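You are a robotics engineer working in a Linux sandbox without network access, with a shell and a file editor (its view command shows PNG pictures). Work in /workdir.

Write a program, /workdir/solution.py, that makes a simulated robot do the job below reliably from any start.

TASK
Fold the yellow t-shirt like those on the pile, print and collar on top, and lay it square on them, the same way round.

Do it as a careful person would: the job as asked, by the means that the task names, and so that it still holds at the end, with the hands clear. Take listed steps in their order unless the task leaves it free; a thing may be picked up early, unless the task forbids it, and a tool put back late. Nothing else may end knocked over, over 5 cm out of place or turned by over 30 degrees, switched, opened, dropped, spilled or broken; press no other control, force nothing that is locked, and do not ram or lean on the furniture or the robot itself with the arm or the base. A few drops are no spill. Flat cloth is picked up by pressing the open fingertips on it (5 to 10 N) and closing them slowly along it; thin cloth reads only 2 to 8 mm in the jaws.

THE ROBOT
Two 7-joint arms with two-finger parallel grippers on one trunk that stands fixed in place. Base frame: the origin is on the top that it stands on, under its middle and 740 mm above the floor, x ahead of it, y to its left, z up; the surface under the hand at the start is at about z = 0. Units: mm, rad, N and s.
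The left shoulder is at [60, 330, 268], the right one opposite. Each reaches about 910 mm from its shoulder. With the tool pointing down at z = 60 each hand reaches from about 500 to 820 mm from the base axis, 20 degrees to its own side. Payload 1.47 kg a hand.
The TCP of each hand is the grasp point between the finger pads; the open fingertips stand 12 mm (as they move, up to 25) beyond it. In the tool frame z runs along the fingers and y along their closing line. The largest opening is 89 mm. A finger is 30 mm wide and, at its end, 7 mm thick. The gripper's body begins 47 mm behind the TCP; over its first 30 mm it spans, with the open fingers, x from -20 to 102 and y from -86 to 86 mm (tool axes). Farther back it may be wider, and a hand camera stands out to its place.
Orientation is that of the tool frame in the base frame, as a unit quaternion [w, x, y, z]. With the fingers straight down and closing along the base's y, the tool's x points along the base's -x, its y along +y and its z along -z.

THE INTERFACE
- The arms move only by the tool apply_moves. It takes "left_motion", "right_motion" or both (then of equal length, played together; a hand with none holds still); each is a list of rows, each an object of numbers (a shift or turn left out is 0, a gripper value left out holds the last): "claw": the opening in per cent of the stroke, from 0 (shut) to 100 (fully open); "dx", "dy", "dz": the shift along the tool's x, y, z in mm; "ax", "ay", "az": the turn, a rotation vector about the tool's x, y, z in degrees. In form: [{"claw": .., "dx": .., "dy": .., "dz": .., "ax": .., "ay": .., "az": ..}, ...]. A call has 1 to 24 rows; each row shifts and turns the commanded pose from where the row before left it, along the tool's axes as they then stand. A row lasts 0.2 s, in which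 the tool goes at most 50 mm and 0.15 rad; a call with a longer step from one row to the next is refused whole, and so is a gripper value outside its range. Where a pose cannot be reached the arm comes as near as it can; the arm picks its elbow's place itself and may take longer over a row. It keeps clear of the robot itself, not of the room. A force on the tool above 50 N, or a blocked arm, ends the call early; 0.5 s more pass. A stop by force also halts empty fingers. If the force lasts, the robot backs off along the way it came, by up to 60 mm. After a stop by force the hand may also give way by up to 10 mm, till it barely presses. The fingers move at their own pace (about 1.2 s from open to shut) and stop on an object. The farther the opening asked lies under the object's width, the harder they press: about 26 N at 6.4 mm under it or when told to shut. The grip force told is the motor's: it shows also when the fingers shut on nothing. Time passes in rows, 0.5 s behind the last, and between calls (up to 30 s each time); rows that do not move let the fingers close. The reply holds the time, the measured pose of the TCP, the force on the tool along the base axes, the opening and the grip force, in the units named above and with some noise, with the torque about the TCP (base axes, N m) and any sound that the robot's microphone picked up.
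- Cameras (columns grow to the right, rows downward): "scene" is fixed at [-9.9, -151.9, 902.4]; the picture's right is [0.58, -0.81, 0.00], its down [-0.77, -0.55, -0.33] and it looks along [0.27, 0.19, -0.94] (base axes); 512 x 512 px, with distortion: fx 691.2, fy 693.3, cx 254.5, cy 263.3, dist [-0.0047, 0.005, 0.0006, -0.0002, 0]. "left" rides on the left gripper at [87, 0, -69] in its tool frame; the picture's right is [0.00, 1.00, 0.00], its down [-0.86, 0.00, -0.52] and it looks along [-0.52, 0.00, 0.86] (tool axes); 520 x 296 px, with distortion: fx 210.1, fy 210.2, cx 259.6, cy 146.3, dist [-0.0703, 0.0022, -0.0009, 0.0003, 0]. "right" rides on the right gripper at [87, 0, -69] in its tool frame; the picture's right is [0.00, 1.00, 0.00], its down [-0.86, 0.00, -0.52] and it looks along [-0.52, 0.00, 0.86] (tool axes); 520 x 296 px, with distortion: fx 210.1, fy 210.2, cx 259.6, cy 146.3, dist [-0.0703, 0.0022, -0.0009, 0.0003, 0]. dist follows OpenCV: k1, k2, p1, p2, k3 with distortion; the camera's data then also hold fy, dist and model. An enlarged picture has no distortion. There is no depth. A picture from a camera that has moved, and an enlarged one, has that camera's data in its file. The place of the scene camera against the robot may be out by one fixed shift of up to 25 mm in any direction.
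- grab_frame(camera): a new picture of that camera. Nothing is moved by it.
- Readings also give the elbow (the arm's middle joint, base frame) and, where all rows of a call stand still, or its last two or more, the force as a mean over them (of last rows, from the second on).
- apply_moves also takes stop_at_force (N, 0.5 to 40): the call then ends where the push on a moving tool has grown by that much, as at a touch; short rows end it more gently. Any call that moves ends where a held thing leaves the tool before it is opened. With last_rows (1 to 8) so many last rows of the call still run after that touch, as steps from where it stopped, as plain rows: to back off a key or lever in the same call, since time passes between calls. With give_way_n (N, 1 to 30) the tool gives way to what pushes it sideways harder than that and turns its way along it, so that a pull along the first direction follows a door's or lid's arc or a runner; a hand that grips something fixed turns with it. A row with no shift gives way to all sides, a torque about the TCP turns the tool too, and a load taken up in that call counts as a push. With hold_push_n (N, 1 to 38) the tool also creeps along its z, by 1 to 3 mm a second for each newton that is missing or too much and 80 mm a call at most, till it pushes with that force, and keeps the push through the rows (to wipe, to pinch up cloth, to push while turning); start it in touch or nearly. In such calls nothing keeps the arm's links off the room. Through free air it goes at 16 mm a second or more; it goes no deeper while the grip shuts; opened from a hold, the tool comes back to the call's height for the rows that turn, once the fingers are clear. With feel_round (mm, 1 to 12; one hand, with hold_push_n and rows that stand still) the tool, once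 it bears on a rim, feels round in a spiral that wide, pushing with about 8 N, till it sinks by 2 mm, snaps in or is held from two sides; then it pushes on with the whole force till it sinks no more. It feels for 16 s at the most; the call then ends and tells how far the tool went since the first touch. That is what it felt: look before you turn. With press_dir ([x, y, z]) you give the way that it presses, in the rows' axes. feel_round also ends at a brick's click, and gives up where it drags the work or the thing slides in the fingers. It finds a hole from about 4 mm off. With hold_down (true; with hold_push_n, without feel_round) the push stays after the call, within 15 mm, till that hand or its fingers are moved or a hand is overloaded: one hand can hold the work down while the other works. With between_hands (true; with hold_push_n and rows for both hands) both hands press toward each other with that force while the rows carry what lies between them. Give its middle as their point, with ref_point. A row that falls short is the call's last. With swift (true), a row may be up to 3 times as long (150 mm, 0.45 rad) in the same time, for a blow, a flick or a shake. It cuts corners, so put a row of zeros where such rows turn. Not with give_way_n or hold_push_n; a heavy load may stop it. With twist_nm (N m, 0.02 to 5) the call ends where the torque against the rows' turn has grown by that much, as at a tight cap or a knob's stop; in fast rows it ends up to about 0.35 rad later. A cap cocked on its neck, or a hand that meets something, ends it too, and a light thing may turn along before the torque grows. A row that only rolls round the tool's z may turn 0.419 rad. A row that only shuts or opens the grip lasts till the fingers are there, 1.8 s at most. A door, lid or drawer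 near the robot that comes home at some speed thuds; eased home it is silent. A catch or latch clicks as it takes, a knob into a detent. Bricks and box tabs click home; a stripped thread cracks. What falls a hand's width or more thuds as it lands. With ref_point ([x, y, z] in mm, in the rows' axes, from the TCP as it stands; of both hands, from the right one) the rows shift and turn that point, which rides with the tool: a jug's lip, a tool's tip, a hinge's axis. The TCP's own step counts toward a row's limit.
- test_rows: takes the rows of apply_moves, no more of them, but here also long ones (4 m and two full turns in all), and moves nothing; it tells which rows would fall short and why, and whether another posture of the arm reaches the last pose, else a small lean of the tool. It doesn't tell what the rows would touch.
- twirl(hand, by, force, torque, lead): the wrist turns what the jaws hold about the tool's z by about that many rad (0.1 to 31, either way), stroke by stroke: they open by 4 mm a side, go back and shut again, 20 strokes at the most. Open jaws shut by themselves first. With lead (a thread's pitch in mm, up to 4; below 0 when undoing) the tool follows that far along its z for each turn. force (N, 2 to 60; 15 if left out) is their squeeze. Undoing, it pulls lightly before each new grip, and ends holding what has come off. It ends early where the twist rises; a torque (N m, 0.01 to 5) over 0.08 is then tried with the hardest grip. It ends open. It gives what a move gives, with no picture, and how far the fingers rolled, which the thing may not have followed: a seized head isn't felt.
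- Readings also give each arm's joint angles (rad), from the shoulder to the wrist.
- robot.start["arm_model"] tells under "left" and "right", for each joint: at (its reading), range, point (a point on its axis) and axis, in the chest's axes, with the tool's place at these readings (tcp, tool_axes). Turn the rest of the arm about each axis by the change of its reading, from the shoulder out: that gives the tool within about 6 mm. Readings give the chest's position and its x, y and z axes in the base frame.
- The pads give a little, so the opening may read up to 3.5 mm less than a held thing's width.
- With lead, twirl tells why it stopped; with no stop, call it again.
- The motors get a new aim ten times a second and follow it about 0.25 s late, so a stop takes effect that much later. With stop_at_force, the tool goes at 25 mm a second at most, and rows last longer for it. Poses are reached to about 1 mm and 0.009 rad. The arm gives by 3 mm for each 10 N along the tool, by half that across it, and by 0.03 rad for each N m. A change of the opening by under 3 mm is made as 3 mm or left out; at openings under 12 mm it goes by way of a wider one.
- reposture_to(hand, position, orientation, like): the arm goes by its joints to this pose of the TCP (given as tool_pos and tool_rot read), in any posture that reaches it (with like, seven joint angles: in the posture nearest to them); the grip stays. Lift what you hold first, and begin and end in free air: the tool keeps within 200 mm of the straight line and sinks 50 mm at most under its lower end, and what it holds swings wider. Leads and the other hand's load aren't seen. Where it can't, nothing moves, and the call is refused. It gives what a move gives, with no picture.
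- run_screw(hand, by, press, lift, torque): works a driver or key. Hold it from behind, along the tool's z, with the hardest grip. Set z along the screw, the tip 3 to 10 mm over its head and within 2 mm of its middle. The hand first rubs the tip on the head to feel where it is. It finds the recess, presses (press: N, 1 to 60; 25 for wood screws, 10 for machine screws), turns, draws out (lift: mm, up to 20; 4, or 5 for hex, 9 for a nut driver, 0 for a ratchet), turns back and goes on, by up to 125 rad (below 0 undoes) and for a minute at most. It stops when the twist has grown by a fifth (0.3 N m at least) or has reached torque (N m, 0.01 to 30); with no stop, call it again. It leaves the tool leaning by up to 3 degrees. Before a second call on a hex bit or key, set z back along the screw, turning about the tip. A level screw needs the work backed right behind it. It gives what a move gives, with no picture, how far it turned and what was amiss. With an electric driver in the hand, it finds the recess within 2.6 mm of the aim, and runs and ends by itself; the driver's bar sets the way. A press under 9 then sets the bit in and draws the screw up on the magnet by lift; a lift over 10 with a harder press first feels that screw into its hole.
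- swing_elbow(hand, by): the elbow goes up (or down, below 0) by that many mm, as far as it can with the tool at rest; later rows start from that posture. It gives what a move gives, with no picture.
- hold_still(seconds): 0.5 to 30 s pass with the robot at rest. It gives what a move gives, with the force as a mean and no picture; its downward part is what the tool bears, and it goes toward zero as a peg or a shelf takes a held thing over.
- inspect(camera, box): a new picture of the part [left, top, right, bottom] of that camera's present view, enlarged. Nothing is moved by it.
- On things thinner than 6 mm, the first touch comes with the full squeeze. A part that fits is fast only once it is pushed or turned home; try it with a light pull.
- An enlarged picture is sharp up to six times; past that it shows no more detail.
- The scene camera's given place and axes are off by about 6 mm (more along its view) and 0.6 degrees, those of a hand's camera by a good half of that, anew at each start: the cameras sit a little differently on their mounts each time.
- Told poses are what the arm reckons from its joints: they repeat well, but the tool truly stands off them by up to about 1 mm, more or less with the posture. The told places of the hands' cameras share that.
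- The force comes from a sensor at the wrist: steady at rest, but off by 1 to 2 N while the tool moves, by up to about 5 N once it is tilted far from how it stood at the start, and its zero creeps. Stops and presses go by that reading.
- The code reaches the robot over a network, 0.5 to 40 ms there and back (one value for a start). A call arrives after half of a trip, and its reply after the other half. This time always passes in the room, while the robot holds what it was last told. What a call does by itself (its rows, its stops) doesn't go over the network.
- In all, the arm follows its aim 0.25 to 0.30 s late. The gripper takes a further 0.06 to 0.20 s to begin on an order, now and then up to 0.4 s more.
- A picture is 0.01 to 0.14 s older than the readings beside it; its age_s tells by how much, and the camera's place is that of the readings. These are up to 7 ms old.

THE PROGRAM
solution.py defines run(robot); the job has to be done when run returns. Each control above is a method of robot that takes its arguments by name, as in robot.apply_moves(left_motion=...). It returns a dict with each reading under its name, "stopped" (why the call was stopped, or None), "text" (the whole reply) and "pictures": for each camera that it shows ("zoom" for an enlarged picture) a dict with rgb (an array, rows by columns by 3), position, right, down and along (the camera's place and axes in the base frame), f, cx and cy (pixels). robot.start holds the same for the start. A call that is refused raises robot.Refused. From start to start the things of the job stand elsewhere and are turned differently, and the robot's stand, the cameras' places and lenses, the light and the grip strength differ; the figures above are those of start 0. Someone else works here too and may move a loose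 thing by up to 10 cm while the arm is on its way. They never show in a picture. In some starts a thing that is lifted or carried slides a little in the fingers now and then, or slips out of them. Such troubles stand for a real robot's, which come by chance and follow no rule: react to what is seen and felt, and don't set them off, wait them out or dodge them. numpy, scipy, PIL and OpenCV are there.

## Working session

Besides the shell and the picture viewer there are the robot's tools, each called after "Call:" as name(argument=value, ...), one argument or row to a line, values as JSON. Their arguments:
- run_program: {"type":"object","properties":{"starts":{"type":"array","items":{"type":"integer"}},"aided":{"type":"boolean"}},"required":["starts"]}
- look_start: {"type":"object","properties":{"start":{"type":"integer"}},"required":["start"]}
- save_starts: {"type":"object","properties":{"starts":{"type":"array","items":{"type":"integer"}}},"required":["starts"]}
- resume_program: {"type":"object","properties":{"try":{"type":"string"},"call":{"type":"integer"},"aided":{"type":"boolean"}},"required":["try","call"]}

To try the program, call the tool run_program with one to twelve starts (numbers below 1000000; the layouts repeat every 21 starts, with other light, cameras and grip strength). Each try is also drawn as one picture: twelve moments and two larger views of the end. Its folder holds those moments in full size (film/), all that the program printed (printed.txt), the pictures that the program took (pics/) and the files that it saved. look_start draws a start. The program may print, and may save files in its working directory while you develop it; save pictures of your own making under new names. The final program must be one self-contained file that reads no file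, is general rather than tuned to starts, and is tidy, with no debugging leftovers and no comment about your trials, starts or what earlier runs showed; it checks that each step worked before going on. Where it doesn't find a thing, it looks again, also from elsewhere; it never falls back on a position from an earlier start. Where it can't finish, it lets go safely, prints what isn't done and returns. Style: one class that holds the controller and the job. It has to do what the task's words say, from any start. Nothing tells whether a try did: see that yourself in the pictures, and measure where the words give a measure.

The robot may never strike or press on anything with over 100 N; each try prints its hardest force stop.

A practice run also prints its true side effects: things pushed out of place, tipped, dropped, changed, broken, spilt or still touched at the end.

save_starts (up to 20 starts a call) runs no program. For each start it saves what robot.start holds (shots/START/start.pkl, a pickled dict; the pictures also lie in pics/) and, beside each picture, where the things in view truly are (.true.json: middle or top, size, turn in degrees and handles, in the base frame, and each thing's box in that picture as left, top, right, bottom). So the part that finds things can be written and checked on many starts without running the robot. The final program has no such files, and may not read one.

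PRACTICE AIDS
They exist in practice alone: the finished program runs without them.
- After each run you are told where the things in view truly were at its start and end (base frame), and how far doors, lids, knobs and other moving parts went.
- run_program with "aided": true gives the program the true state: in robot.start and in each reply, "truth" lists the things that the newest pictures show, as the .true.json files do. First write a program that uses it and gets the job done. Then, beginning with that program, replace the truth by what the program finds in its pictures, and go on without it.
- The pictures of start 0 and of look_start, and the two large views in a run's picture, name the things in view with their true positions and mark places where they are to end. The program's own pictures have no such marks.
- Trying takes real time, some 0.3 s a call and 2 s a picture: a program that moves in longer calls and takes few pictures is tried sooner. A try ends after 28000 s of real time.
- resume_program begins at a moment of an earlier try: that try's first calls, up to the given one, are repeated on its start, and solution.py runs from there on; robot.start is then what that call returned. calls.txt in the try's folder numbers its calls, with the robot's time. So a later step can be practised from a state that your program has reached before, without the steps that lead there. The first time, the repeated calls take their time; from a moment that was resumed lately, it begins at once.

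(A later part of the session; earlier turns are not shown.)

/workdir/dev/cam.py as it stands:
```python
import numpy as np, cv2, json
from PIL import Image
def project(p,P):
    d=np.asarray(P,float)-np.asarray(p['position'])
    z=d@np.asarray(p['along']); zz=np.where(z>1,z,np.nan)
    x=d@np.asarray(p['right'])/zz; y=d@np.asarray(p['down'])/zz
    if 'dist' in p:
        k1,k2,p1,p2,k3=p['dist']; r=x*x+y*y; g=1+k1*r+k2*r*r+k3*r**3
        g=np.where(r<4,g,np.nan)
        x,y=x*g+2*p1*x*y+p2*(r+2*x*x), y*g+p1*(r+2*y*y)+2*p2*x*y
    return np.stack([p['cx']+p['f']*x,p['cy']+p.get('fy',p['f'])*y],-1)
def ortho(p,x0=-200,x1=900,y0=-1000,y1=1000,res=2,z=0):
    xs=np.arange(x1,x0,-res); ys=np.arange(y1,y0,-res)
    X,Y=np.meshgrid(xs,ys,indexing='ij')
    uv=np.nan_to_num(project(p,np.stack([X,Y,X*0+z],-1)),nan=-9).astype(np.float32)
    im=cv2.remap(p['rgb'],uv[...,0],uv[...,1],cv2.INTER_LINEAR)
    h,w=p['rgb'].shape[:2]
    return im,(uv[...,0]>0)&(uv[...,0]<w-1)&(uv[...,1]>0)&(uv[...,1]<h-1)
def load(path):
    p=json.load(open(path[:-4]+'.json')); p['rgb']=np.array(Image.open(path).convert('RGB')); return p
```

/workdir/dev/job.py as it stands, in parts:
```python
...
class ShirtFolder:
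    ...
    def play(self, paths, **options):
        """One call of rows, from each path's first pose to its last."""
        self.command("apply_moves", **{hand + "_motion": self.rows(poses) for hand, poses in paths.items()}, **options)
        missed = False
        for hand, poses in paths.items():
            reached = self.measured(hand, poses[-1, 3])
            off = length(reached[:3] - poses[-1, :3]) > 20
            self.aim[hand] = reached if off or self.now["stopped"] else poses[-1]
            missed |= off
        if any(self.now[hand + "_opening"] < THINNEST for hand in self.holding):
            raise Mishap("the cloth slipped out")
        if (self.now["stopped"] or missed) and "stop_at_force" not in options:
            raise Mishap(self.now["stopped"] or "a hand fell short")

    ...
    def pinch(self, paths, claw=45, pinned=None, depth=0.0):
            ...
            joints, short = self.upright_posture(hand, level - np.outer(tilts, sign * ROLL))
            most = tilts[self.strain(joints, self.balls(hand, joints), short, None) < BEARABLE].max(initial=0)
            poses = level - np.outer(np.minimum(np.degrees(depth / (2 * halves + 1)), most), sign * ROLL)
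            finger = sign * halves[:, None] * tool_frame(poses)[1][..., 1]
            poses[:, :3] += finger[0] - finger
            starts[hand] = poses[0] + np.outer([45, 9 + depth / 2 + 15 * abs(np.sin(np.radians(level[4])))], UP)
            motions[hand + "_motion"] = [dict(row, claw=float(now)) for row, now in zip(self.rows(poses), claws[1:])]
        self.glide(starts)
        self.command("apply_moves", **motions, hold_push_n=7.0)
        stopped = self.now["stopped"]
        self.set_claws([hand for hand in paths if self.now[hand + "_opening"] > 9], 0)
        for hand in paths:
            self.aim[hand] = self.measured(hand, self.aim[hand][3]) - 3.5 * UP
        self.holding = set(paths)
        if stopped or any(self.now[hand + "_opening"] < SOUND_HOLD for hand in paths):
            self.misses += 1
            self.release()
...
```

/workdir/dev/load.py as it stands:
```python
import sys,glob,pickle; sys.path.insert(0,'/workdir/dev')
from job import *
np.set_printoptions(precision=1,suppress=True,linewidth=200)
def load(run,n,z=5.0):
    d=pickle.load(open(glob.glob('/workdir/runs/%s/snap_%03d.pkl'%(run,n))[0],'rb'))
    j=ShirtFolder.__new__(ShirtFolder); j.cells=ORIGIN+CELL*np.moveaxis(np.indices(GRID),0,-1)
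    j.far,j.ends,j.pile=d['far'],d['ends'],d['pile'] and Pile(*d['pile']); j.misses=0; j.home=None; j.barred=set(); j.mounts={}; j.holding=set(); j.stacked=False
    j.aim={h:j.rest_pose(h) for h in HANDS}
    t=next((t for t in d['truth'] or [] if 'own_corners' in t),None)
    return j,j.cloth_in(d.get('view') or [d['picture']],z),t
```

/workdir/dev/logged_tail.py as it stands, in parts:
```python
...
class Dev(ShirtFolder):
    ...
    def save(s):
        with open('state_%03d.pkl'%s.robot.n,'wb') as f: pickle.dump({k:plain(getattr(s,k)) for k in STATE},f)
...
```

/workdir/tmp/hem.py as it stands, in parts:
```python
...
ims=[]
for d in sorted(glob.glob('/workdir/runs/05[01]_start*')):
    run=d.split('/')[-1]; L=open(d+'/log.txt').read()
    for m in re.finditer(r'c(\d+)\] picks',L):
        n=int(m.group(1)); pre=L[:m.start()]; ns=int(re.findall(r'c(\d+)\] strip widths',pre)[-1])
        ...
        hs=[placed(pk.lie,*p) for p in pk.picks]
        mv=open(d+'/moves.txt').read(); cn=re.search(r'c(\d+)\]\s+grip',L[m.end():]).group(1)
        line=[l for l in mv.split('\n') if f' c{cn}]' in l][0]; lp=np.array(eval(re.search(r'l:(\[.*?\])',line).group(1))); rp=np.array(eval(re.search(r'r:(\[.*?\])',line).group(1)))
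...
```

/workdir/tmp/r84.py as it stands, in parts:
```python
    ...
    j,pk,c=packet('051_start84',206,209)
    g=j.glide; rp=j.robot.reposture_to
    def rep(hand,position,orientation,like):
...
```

View /workdir/tmp/a.png

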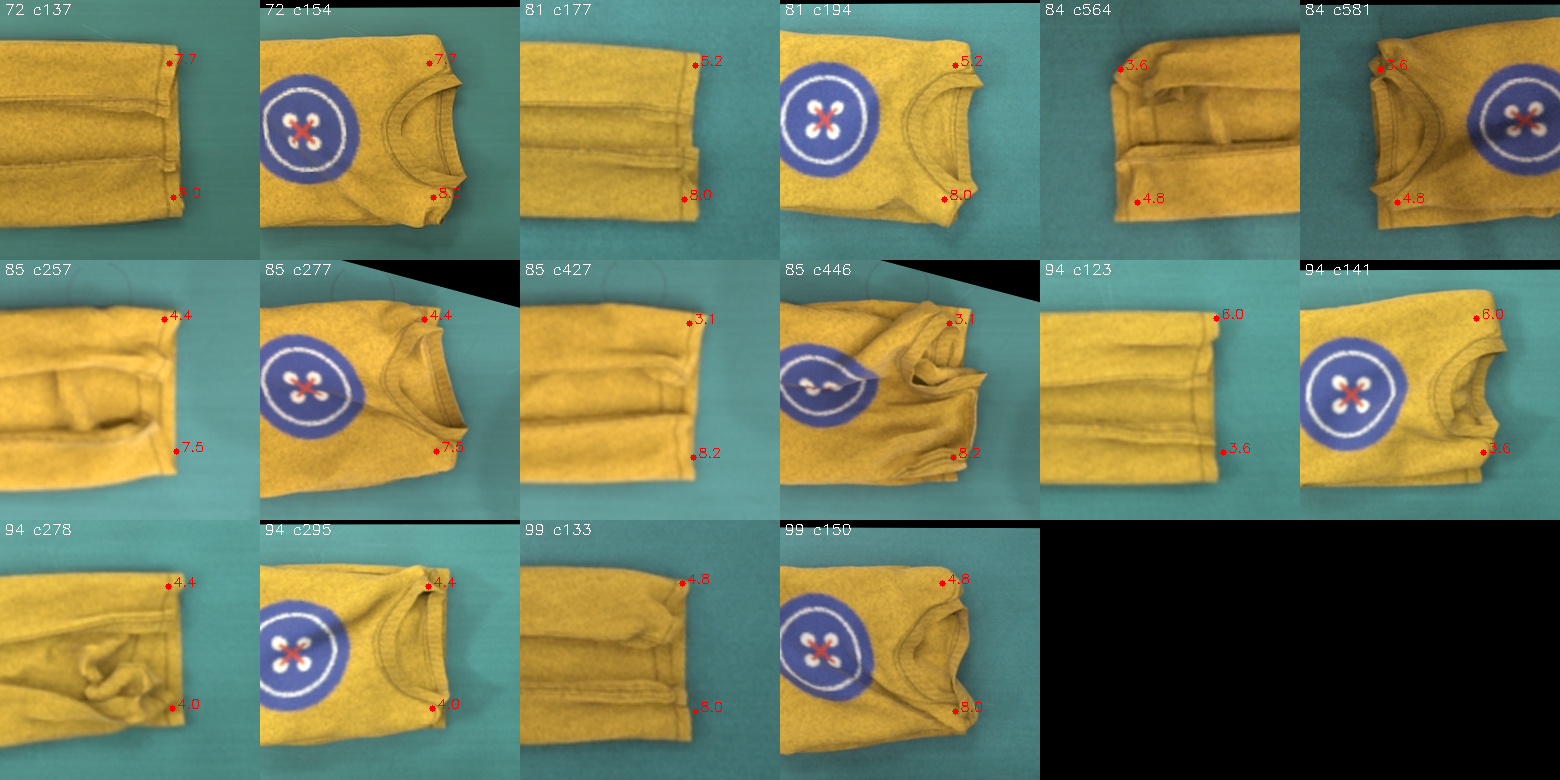

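```bash
cd /workdir; cat > tmp/hv.py <<'EOF'
import sys,re; sys.path.insert(0,'/workdir/dev')
from load import *
from cam import ortho
from PIL import Image
ims=[]
for d in sorted(glob.glob('/workdir/runs/05[01]_start*')):
    run=d.split('/')[-1]; L=open(d+'/log.txt').read(); mv={int(re.search(r' c(\d+)\]',l).group(1)):l for l in open(d+'/moves.txt').read().split('\n') if l}
    for m in re.finditer(r'c(\d+)\] packet (.*)',L):
        n=int(m.group(1)); pre=L[:m.start()]; h=list(re.finditer(r'c(\d+)\] halve (.*)',pre))[-1]; n0=int(h.group(1))
        print(run[4:],n0,h.group(2),'->',re.sub(r'(\.\d)\d+',r'\1',m.group(2)))
        for k in range(n0+1,n):
            l=mv.get(k,'')
            if 'hold_push' in l or ('apply_moves' in l and any('hold_push' in mv.get(k-i,'') for i in (1,2,3,4))) or (k>n0+5 and 'reposture' in l and k<n-5):
                f=re.findall(r'([lr]):(\[.*?\]) F(\[.*?\]) T\[.*?\] o([\d.]+) q3=(\S+)',l); print('     ',k,l.split('] ')[1][:5],' '.join(f'{a}{b} o{o} q{q}' for a,b,F,o,q in f).replace(', ',','))
        j,c,_=load(run,n,10.); cc=c.points.mean(0).round().astype(int); box=(cc[0]-120,cc[0]+120,cc[1]-135,cc[1]+135)
        im=ortho(pickle.load(open(d+'/snap_%03d.pkl'%n,'rb'))['picture'],*box,1.0,8)[0].copy()
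        cv2.putText(im,run[9:]+' c%d'%n0,(4,14),0,.5,(255,255,255),1); ims.append(im)
cols=6
while len(ims)%cols: ims.append(ims[0]*0)
Image.fromarray(np.vstack([np.hstack(ims[i:i+cols]) for i in range(0,len(ims),cols)])).save('/workdir/tmp/a.png')
EOF
python tmp/hv.py > tmp/o1.txt; awk '/^start/{print; n=0; next} {n++; if (n<=1 || /repos/ || (n==2)) print}' tmp/o1.txt | cut -c1-150
```

```text
start72 140 [409.4 404.5] [-73.5  74.5] -> [4.7 5.3] crooked -2.1 print [64.6  3.8] neck -1.7
      146 apply l[278,158,7,1,12,-20] o5.3 q-0.6 r[424,167,10,1,24,-2] o2.4 q0.1
      147 apply l[283,-198,27,0,0,12] o4.1 q0.2 r[430,-204,26,0,12,36] o2.4 q-0.1
start73 125 [418. 410.] [-65.5  71. ] -> [-12.1   0.2] crooked -1.3 print [61.4  5. ] neck 2.9
      131 apply l[283,141,3,-180,0,6] o6.5 q-0.4 r[416,148,6,0,12,-16] o4.0 q0.0
      132 apply l[280,-219,25,-180,0,-12] o5.6 q0.0 r[418,-230,25,0,12,36] o3.1 q-0.1
start75 135 [413.8 407.4] [-68.   76.3] -> [-1.2  6.3] crooked -1.4 print [69.6  6. ] neck 3.4
      141 apply l[281,-219,5,-3,0,20] o3.6 q-0.0 r[425,-218,8,-3,12,20] o4.4 q0.0
      142 apply l[298,154,26,-3,12,-12] o3.2 q-0.4 r[440,140,27,-17,12,-12] o4.0 q0.2
start80 142 [413.8 404.7] [-70.9  77.1] -> [-7.2 15.3] crooked -4.2 print [52.9  3.8] neck -13.7
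      148 apply l[273,161,9,0,12,-20] o2.8 q-0.6 r[419,173,8,1,24,-2] o2.5 q0.1
      149 apply l[277,-193,27,0,0,24] o2.8 q0.2 r[423,-202,27,0,12,24] o2.5 q-0.1
start81 180 [407.7 401.2] [-70.2  76.6] -> [ 0.5 -1.7] crooked 0.0 print [62.6  4.6] neck 1.1
      186 apply l[282,166,8,-1,12,-20] o3.2 q-0.4 r[421,175,10,-16,24,-6] o5.2 q-0.0
      187 apply l[279,-187,27,-1,0,12] o3.2 q0.4 r[424,-196,27,-1,12,36] o3.6 q-0.3
start103 522 [409.7 406. ] [-73.2  60. ] -> [-4.8  4.1] crooked -1.3 print [49.7  5. ] neck 3.7
      528 apply l[227,158,5,-180,-12,8] o2.0 q-0.3 r[359,162,9,0,24,-14] o2.9 q0.0
      529 apply l[229,-200,27,-180,0,-12] o2.0 q0.3 r[364,-203,28,1,12,36] o2.4 q-0.4
start84 192 [410.1 398.8] [-77.1  62.2] -> [-3.9  8.1] crooked -3.9 print [50.7  9.7] neck 0.1
      198 apply l[298,-221,4,-179,12,-20] o2.4 q-0.1 r[431,-207,5,1,12,20] o4.0 q0.0
      199 apply l[286,149,27,-179,0,0] o2.4 q-0.1 r[425,139,27,1,12,-12] o3.6 q0.2
start84 353 [416.2 419.4] [-74.7  66.7] -> [-4.6  3.9] crooked -3.9 print [56.8  2.5] neck -12.8
      359 apply l[291,-226,5,-1,0,20] o3.2 q-0.0 r[429,-228,7,0,12,20] o3.6 q-0.0
      360 apply l[289,147,26,0,12,-12] o2.8 q-0.4 r[434,147,27,-1,24,0] o3.2 q0.3
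start84 567 [416.1 416.8] [-70.1  62.7] -> [-4.8 12.3] crooked 0.3 print [53.4  1.8] neck 9.0
      573 apply l[440,-215,6,19,12,1] o3.2 q0.0 r[316,-219,5,-176,0,-2] o3.2 q-0.2
      574 apply l[421,162,27,4,12,-12] o3.2 q-0.2 r[289,150,27,-176,12,12] o2.4 q0.3
start85 262 [396.7 403.5] [-68.5  70.6] -> [4.5 3.2] crooked 0.5 print [64.4 11.5] neck 11.9
      268 apply l[262,162,4,-177,0,4] o4.4 q-0.3 r[397,162,5,3,12,-16] o3.7 q0.0
      269 apply l[278,-197,23,-177,0,-12] o4.1 q0.1 r[418,-186,25,18,12,24] o3.1 q0.0
start85 432 [391.6 376.8] [-75.  49.] -> [ 6.6 -1.2] crooked -2.3 print [58.9  8.8] neck -2.4
      438 apply l[289,151,6,-178,0,6] o6.1 q-0.4 r[408,168,4,1,12,-14] o2.4 q0.0
      439 apply l[294,-174,25,-179,0,-12] o4.8 q0.0 r[420,-185,26,2,24,24] o2.4 q0.0
start86 141 [411.4 410.2] [-77.9  68.2] -> [-7.2  2.9] crooked -4.0 print [55.1  3.9] neck -3.0
      147 apply l[299,173,4,177,0,6] o3.1 q-0.3 r[442,166,5,-3,12,-10] o1.9 q0.0
      148 apply l[277,-191,26,177,0,-12] o1.9 q0.2 r[426,-201,26,-3,12,36] o1.9 q-0.1
start86 323 [411.  411.3] [-74.3  65.7] -> [-5.7  1.3] crooked 1.9 print [55.4  5.6] neck 11.5
      328 apply l[413,165,5,3,0,-20] o2.5 q0.1 r[275,157,7,-177,12,20] o2.5 q-0.1
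      329 apply l[430,-201,29,3,0,12] o2.5 q0.2 r[289,-208,28,-177,12,24] o2.5 q-0.0
start86 490 [406.  396.9] [-75.2  72.8] -> [-4.8 -2.6] crooked 0.6 print [60.5 -1.4] neck -6.0
      496 apply l[289,158,4,178,0,6] o5.3 q-0.4 r[435,163,7,-2,12,-10] o2.8 q0.0
      497 apply l[276,-187,25,178,0,-24] o3.7 q0.0 r[424,-203,26,-2,12,24] o1.9 q-0.1
start86 644 [412. 406.] [-74.   68.9] -> [-12.4   1.1] crooked -2.5 print [55.9  4.2] neck -12.8
      650 apply l[284,169,4,-180,0,6] o4.3 q-0.4 r[425,176,6,0,12,-10] o2.5 q0.0
      651 apply l[282,-189,26,180,0,-12] o3.7 q0.1 r[426,-195,28,0,12,36] o2.5 q-0.1
start89 292 [410.9 414.8] [-65.6  67.7] -> [-6.2 -2. ] crooked -0.1 print [57.5 -3.6] neck 6.1
      297 apply l[257,124,4,-176,0,6] o4.8 q-0.4 r[387,128,6,4,12,-20] o3.2 q0.0
      298 apply l[277,-246,27,-177,0,-12] o4.4 q0.0 r[411,-236,26,3,24,24] o2.4 q-0.1
start90 139 [413.1 411.7] [-76.6  62.2] -> [-3.7  4.8] crooked -0.5 print [51.9  1.4] neck -3.8
      145 apply l[304,179,4,180,0,6] o2.1 q-0.3 r[440,180,6,-1,12,-6] o3.7 q0.0
      146 apply l[301,-187,26,180,0,-12] o2.1 q0.2 r[438,-191,26,14,12,24] o2.1 q-0.1
start90 316 [415.3 402.6] [-71.1  74.2] -> [-3.7  5. ] crooked -2.5 print [53.7 -0.4] neck 2.6
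      322 apply l[288,151,4,-179,0,6] o3.7 q-0.1 r[430,164,5,1,12,-12] o2.3 q0.0
      323 apply l[285,-200,24,-180,0,-12] o3.7 q0.3 r[434,-212,25,1,12,36] o2.3 q-0.1
start92 151 [404.7 414.1] [-62.9  75.4] -> [-1.5  6.6] crooked -1.9 print [56.4 -1.3] neck -1.0
      156 apply l[300,-141,7,1,-12,20] o2.9 q-0.1 r[434,-148,6,1,12,20] o3.6 q0.1
      157 apply l[295,216,25,16,12,-24] o1.9 q-0.8 r[433,225,28,-14,12,0] o3.1 q0.1
start93 131 [407.7 401.2] [-67.3  77. ] -> [-2.1 11.1] crooked -5.2 print [65.2 16.8] neck 4.3
      137 apply l[282,161,5,179,0,6] o5.3 q-0.4 r[426,164,6,-1,12,-12] o2.8 q0.0
      138 apply l[277,-192,26,179,0,-12] o3.9 q0.1 r[420,-202,27,-1,12,36] o2.8 q-0.2
start94 126 [419.  412.8] [-57.5  66.6] -> [5.8 6.4] crooked 2.2 print [68.2  1.9] neck 9.0
      131 apply l[396,159,7,0,12,-20] o2.4 q-0.0 r[276,151,5,-179,12,20] o4.4 q-0.0
      132 apply l[403,-217,29,1,0,12] o2.4 q0.2 r[277,-212,28,-179,12,24] o4.0 q-0.0
      135 repos l[420,220,280,0,0,0] o31.2 q0.0 r[277,-230,127,166,24,24] o30.8 q0.1
start94 281 [412.1 407.7] [-64.5  65.3] -> [-9.1 -5.4] crooked 2.1 print [51.8 -1. ] neck 8.1
      287 apply l[270,128,4,-176,0,6] o4.0 q-0.4 r[395,141,5,4,12,-20] o3.6 q0.0
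      288 apply l[294,-229,24,-175,0,-12] o4.0 q0.0 r[425,-226,25,4,24,24] o3.6 q-0.1
start94 536 [413.5 418. ] [-76.3  69.8] -> [ 0.8 14.8] crooked -4.8 print [63.9 -0.4] neck 6.3
      542 apply l[281,163,4,-179,0,6] o6.4 q-0.4 r[422,161,6,1,12,-14] o2.0 q0.0
      543 apply l[285,-213,24,-179,0,-12] o6.0 q0.1 r[431,-207,25,16,12,24] o1.6 q-0.0
start97 302 [417.8 416. ] [-67.3  63.1] -> [ -3.8 -10.1] crooked -1.9 print [52.9  7.3] neck -1.1
      308 apply l[268,172,6,180,-12,6] o4.0 q-0.2 r[395,175,9,0,24,-4] o2.3 q0.1
      309 apply l[270,-198,27,-180,0,-12] o4.0 q0.3 r[402,-199,27,1,24,24] o2.1 q-0.1
start99 136 [410.3 403.7] [-67.5  69.2] -> [-7.7  0.9] crooked -3.9 print [61.3 13.4] neck -12.0
      141 apply l[333,160,6,0,0,-20] o4.4 q-0.2 r[198,156,6,180,12,20] o6.5 q-0.0
      142 apply l[333,-208,28,0,0,12] o4.0 q0.1 r[194,-203,28,-165,0,24] o4.4 q-0.2
```

View /workdir/tmp/a.png

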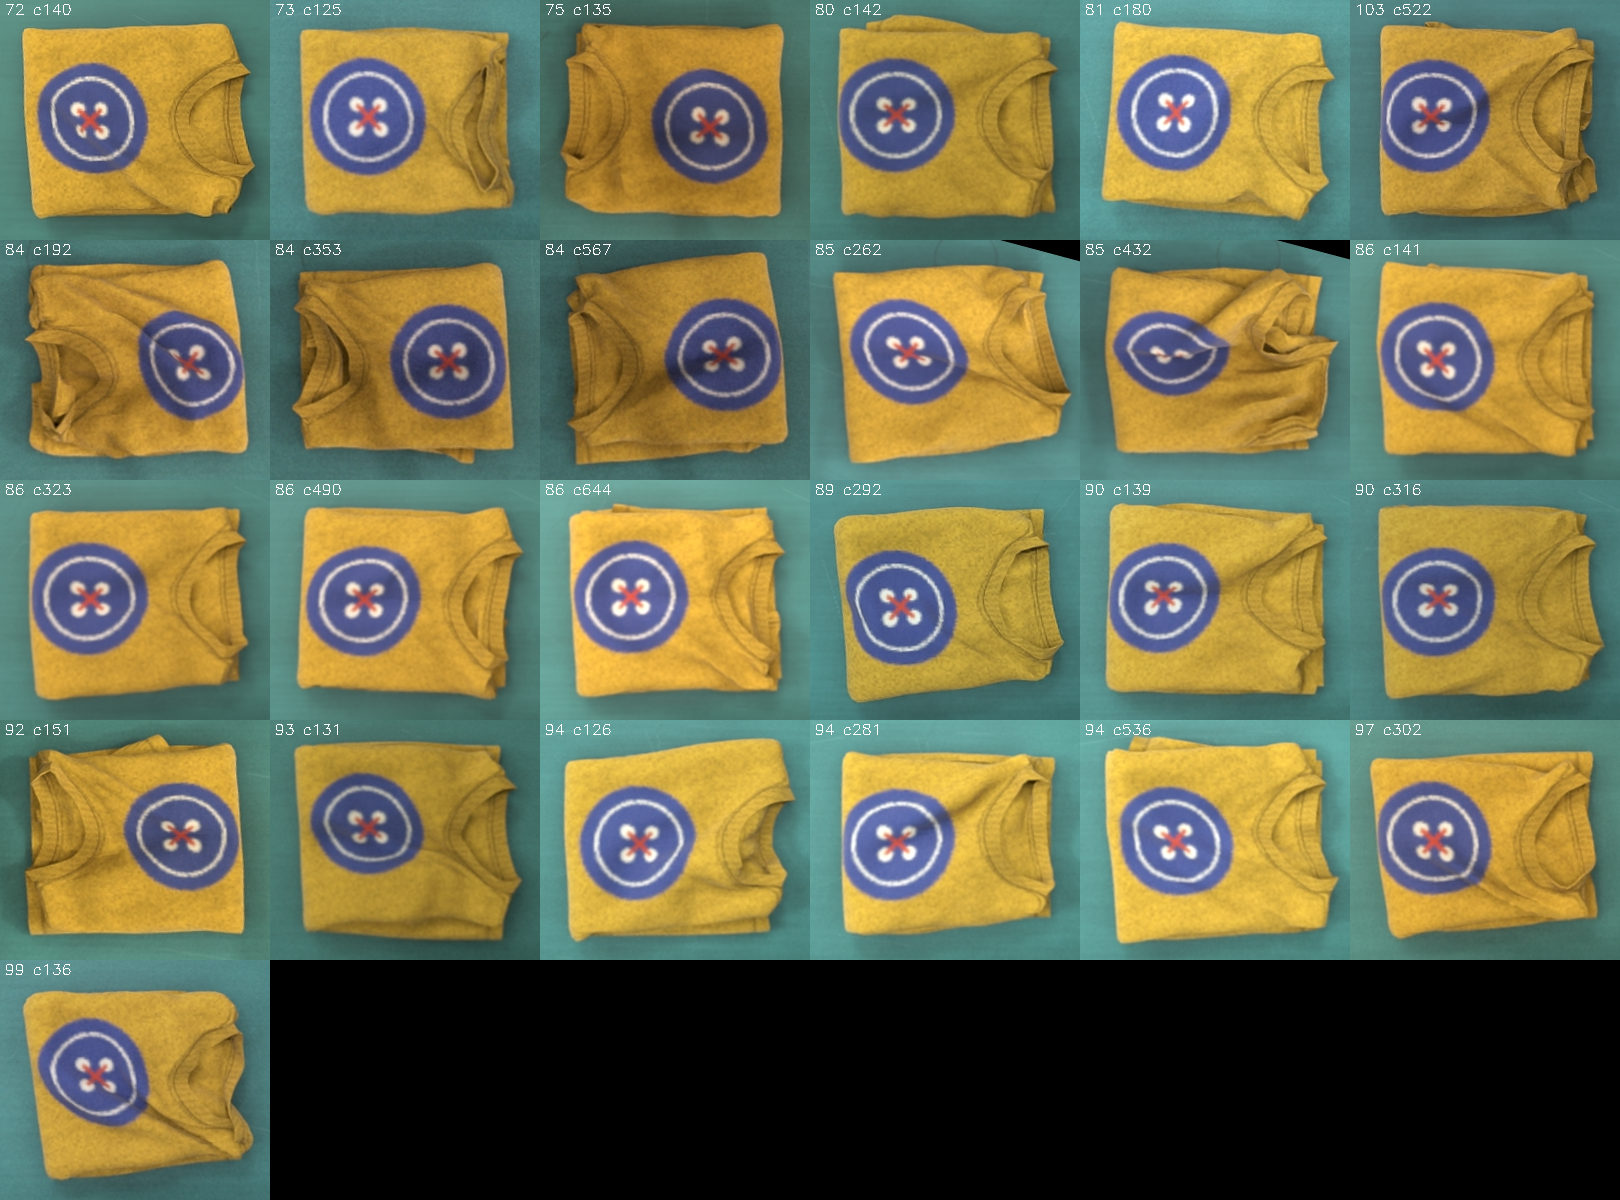

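```bash
cd /workdir; cat > tmp/hv2.py <<'EOF'
import sys,re; sys.path.insert(0,'/workdir/dev')
from load import *
from cam import ortho
from PIL import Image
ims=[]
for d in sorted(glob.glob('/workdir/runs/05[01]_start*')):
    run=d.split('/')[-1]; L=open(d+'/log.txt').read(); mv={int(re.search(r' c(\d+)\]',l).group(1)):l for l in open(d+'/moves.txt').read().split('\n') if l}
    for m in re.finditer(r'c(\d+)\] packet (.*)',L):
        n=int(m.group(1)); pre=L[:m.start()]; h=list(re.finditer(r'c(\d+)\] halve (.*)',pre))[-1]; n0=int(h.group(1))
        l=next(mv[k] for k in range(n0+1,n) if 'hold_push' in mv.get(k,''))
        f=re.findall(r'([lr]):(\[.*?\]) F(\[.*?\]) T\[.*?\] o([\d.]+) q3=(\S+)',l); P=[np.array(eval(x[1])) for x in f]
        cc=np.mean(P,0)[:2].astype(int); cc[1]-=int(np.sign(cc[1])*40); box=(cc[0]-120,cc[0]+120,cc[1]-135,cc[1]+135)
        im=ortho(pickle.load(open(d+'/snap_%03d.pkl'%n0,'rb'))['picture'],*box,1.0,8)[0].copy()
        for p,x in zip(P,f): q=(int(box[3]-p[1]),int(box[1]-p[0])); cv2.line(im,(q[0],q[1]-15),(q[0],q[1]+15),(255,0,0),2); cv2.putText(im,x[3],(q[0]+5,q[1]),0,.45,(255,0,0),1)
        cv2.putText(im,run[9:]+' c%d'%n0,(4,14),0,.5,(255,255,255),1); ims.append(im)
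cols=6
while len(ims)%cols: ims.append(ims[0]*0)
Image.fromarray(np.vstack([np.hstack(ims[i:i+cols]) for i in range(0,len(ims),cols)])).save('/workdir/tmp/a.png')
EOF
python tmp/hv2.py
```

```text
(no output)
```

View /workdir/tmp/a.png

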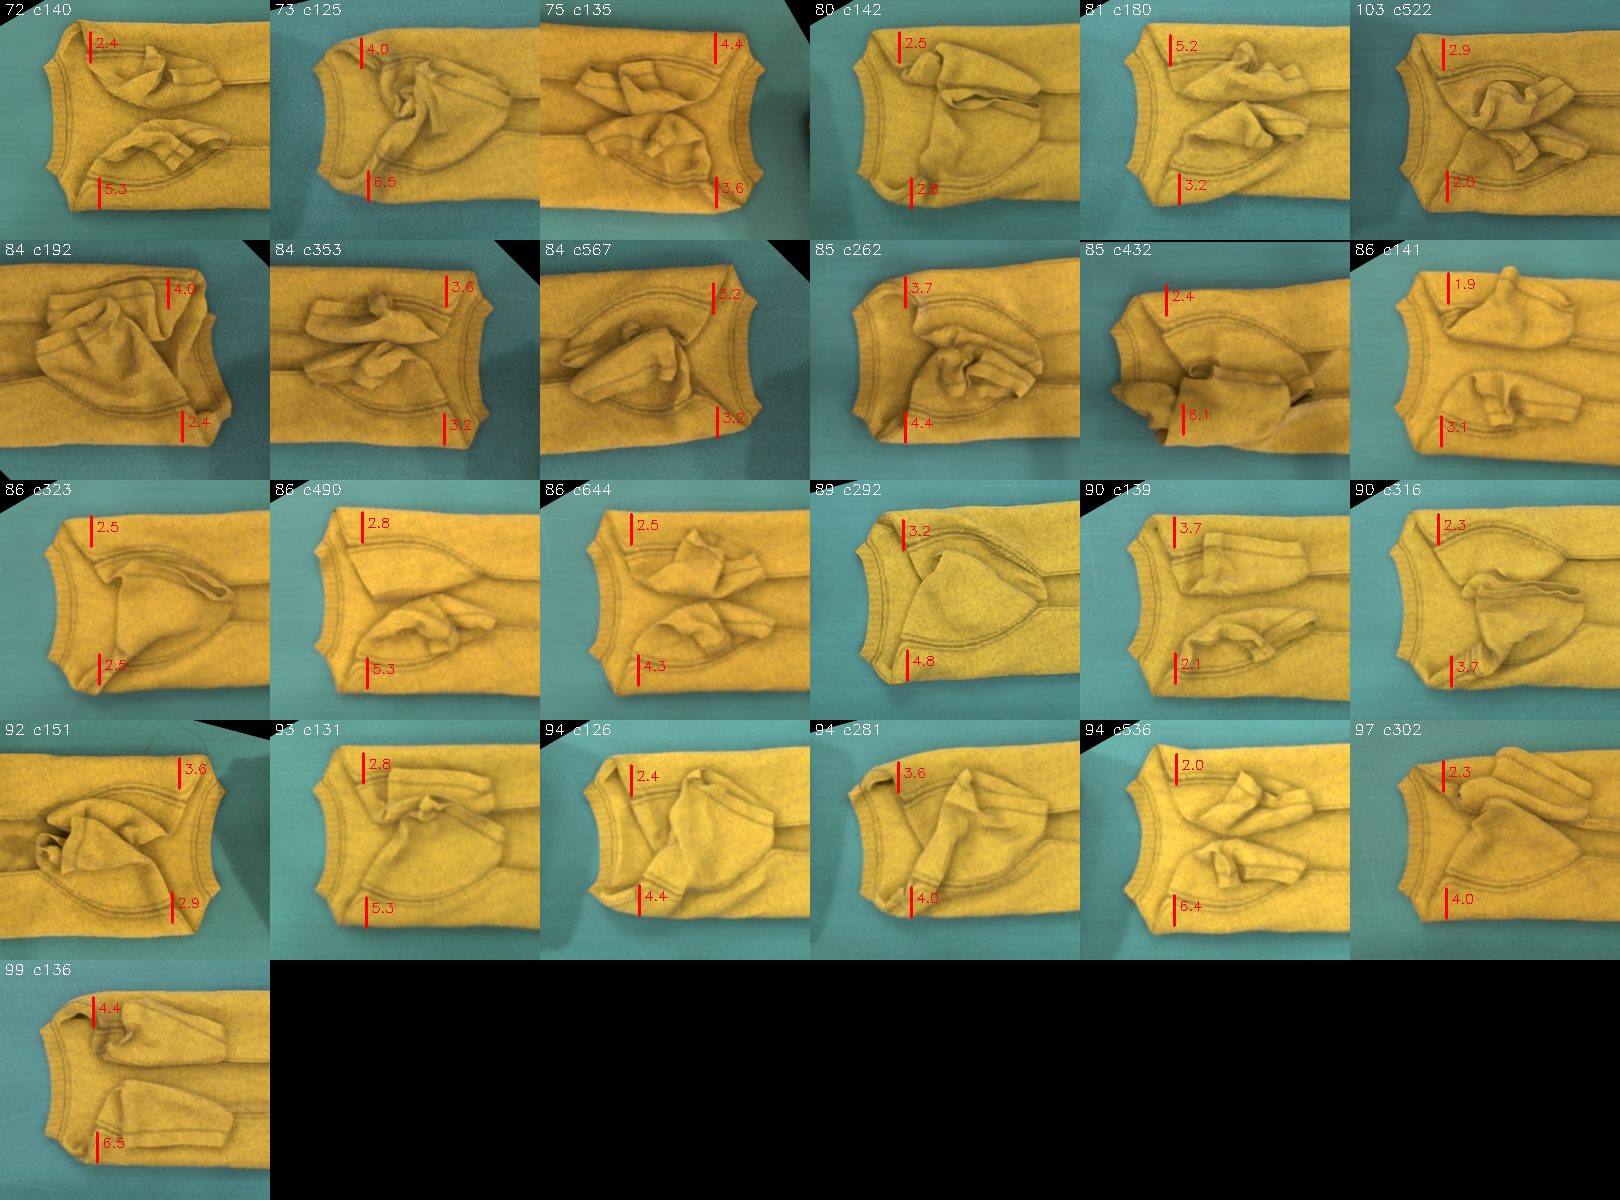

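```bash
cd /workdir; wc -l src/*.py dev/job.py; cat src/1_head.py src/2_init.py
```

```text
   188 src/1_head.py
    18 src/2_init.py
   251 src/3_plan.py
   239 src/4_move.py
   303 src/5_see.py
   648 src/6_job.py
  1647 dev/job.py
  3294 total
"""Spreads a crumpled t-shirt, folds it with two hands and lays it on the pile.

Lengths are in mm and angles in degrees, but for joint angles (rad). A pose is
[x, y, z, yaw, pitch, roll] of the shut fingertips; at zero angles the fingers
point down and the hand's camera is on the far side.
"""
from collections import namedtuple
from contextlib import suppress
from heapq import heappop, heappush
from itertools import product

import cv2
import numpy as np
from scipy import ndimage
from scipy.spatial.transform import Rotation

HANDS = ("left", "right")
SIDE = {"left": 1, "right": -1}
OTHER = {"left": "right", "right": "left"}

# The arms. The left one counts joints 1, 3, 5 and 7 the other way round.
SHOULDER = {hand: np.array([60.0, 330.0 * SIDE[hand], 268.0]) for hand in HANDS}
SENSE = {"left": np.array([-1, 1, -1, 1, -1, 1, -1]), "right": np.ones(7)}
LINKS = np.array([[0, 0, 0], [0, 0, 0], [52.5, 0, 293], [-77.5, 0, 342.5],
                  [0, 0, 0], [-76, 0, 0], [0, 0, 247]])
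FLANGE = np.diag([-1.0, -1.0, 1.0])
JOINT_LOW = np.array([-2.5, -1.7, -2.5, 0.9, -2.0, 0.3, -2.8])
JOINT_HIGH = np.array([2.5, 1.8, 2.5, 2.9, 2.0, 2.5, 2.8])
JOINT_MIDDLE = (JOINT_LOW + JOINT_HIGH) / 2
FINGER, STROKE = 25.0, 89.0
UP, YAW, _, ROLL = np.eye(6)[2:]

# Balls that cover an arm: link, centre in that link's axes, radius.
BALLS = np.array([
    [2, 0, 0, 0, 78], [2, 0, 0, 110, 60], [2, 10, 0, 205, 58], [3, 0, 0, 0, 60], [3, 0, 48, 0, 50], [3, 0, -48, 0, 50],
    [3, -60, 0, 85, 55], [3, -77, 0, 170, 48], [3, -77, 0, 255, 50], [5, 0, 0, 0, 55],
    [6, 0, 0, 0, 50], [6, 0, 0, 65, 46], [6, 0, 20, 130, 42], [6, 0, -20, 130, 42],
    [6, 0, 42, 188, 24], [6, 0, -42, 188, 24], [6, -50, 0, 140, 24], [6, -85, 0, 175, 26]])
RADII = BALLS[:, 4].astype(np.float32)
WRIST = 9
SHY_RADII = RADII + np.pad([21, 6], (0, len(RADII) - 2)).astype(np.float32)

# Upright things on the table (x, y, radius, height), how far the arms may swing, and the least x of a pinch.
COLUMNS = np.array([[60, 330, 64, 200], [60, -330, 64, 200], [5, 0, 52, 260], [-25, 0, 22, 900]])
REAR_LIMIT, FRONT_LIMIT, SIDE_ROOM, TABLE_DEPTH, NEAREST = -155.0, 665.0, 250.0, 720.0, 76.0

# The tool orientations among which a path is chosen.
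YAWS = np.arange(-180, 181, 15.0)
PITCHES = np.arange(-60, 61, 12.0)
ROLLS = np.arange(-36, 37, 12.0)

# Strains: what is sought in placing the pile, what will do there, what a tilt or a drift may bring,
# what a plan may have, and where a move is given up.
EASY, FAIR, BEARABLE, UTMOST, TOO_MUCH = 0.45, 0.6, 0.8, 1.0, 1.3

# Sights from which a hand's camera is calibrated: its way aside from the print, its height, yaw and pitch.
SIGHTS = ((0, 470, -75, -24), (0, 470, 75, -24), (0, 270, 0, -30), (150, 400, 0, -42), (-150, 540, 0, -12))
EYE = np.array([87.0, 0.0, -69.0 - FINGER])

# The grid on which pictures are laid flat.
CELL = 2.0
ORIGIN = np.array([0.0, -960.0])
GRID = (360, 1060)

# About how high the pile is.
PILE_HEIGHT = 60.0

# The shirt: its length, the width of its body, and the cloth that a fold's bend takes up.
SHIRT_LENGTH, SHIRT_WIDTH = 425.0, 318.0
SIDE_BEND = 18.0

# How often the job is begun, up to what time (s), and the time after which the shirt is spread no more.
ROUNDS, LAST_ROUND, PATIENCE = 6, 1200.0, 1400.0

# The pile is pushed by whole steps. Ways to push it: camera behind or not, lean, way off the middle, cost.
PUSH_STEP = 20.0
STANCES = ((1, 12, 0, 0.0), (1, 6, 0, 0.2), (0, 15, 0, 0.5), (0, 24, 0, 1.0),
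           (1, 6, 26, 1.0), (1, 6, -26, 1.0), (0, 15, 26, 1.3), (0, 15, -26, 1.3))

# Jaws that read less than this hold no cloth; and what they read at least on a sound hold.
THINNEST, SOUND_HOLD = 0.9, 1.6

# Where along the folded strip its edges are measured.
ROWS = np.arange(30.0, 390.0, 10.0)

# A point of a route: the fingertips' place, the heading of the closing line and
# the horizontal direction of the fingers, each with its weight. A firm closing
# line (1 or more) is also kept level, or rises in the direction of the fingers.
Way = namedtuple("Way", "tip jaws firm lean bias", defaults=(0.0, 0.0, (0.0, 0.0), 1.0))
Plan = namedtuple("Plan", "cost strain paths")
Pile = namedtuple("Pile", "centre collar length width top mark skew", defaults=((0.0, 0.0), 0.0))
Cloth = namedtuple("Cloth", "points outline printed")
Lie = namedtuple("Lie", "origin axis")
Packet = namedtuple("Packet", "lie picks length mark", defaults=(0.0,))
Push = namedtuple("Push", "hand pose step cost works kind")


class Mishap(Exception):
    """A step did not work out."""


class Blocked(Mishap):
    """An arm has no free way, and has not moved."""


class Miss(Mishap):
    """The fingers shut beside the cloth, which lies much as before."""


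def unit(angle):
    return np.array([np.cos(np.radians(angle)), np.sin(np.radians(angle))])


def heading(vector):
    vector = np.asarray(vector)
    return np.degrees(np.arctan2(vector[..., 1], vector[..., 0]))


def wrap(angle, span=360.0):
    return (angle + span / 2) % span - span / 2


def length(vector):
    return np.sqrt(np.sum(np.square(vector), axis=-1))


def direction(vector):
    return vector / (length(vector)[..., None] + 1e-9)


def across(vector):
    return np.array([-vector[1], vector[0]])


def above(point, z):
    return np.array([point[0], point[1], z], float)


def excess(amount):
    return np.square(np.maximum(amount, 0))


def spin(axis, angle):
    """Rotation matrices about one coordinate axis; angle in rad."""
    first, second = (axis + 1) % 3, (axis + 2) % 3
    matrix = np.zeros(np.shape(angle) + (3, 3))
    matrix[..., axis, axis] = 1
    matrix[..., first, first] = matrix[..., second, second] = np.cos(angle)
    matrix[..., second, first] = np.sin(angle)
    matrix[..., first, second] = -matrix[..., second, first]
    return matrix


def tool_frame(pose):
    """The TCP and the tool's axes of a pose."""
    yaw, pitch, roll = np.moveaxis(np.radians(pose[..., 3:]), -1, 0)
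    axes = spin(2, yaw) @ spin(1, pitch) @ spin(0, roll + np.pi)
    return pose[..., :3] - FINGER * axes[..., 2], axes


def local(lie, points):
    """Points as seen from the middle of the hem: toward the collar, and to the left of that."""
    return (points - lie.origin) @ np.array([lie.axis, across(lie.axis)]).T


def placed(lie, along, aside):
    return lie.origin + along * lie.axis + aside * across(lie.axis)


def pile_lie(pile):
    return Lie(pile.centre, unit(pile.collar))


def pile_corners(pile, margin=0.0):
    return np.array([placed(pile_lie(pile), a * (pile.length / 2 + margin), b * (pile.width / 2 + margin))
                     for a, b in ((1, 1), (1, -1), (-1, -1), (-1, 1))])


def laden(pile):
    """The pile with one more shirt on it."""
    return pile._replace(top=pile.top + 28)


def pile_distance(pile, points):
    """How far points lie outside the pile's outline."""
    return length(np.maximum(abs(local(pile_lie(pile), points)) - [pile.length / 2, pile.width / 2], 0))


class ShirtFolder:
    """The controller of both arms, and the job."""

    def __init__(self, robot):
        self.robot = robot
        self.now = robot.hold_still(seconds=0.5)
        self.aim = {hand: self.measured(hand) for hand in HANDS}
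        self.cells = ORIGIN + CELL * np.moveaxis(np.indices(GRID), 0, -1)
        self.far, self.ends = 600.0, (-400.0, 600.0)
        self.mounts = {}
        self.pile = None
        self.home = None
        self.spot = np.array([330.0, 0.0])
        self.holding = set()
        self.barred = set()
        self.misses = 0
        self.stacked = False
```

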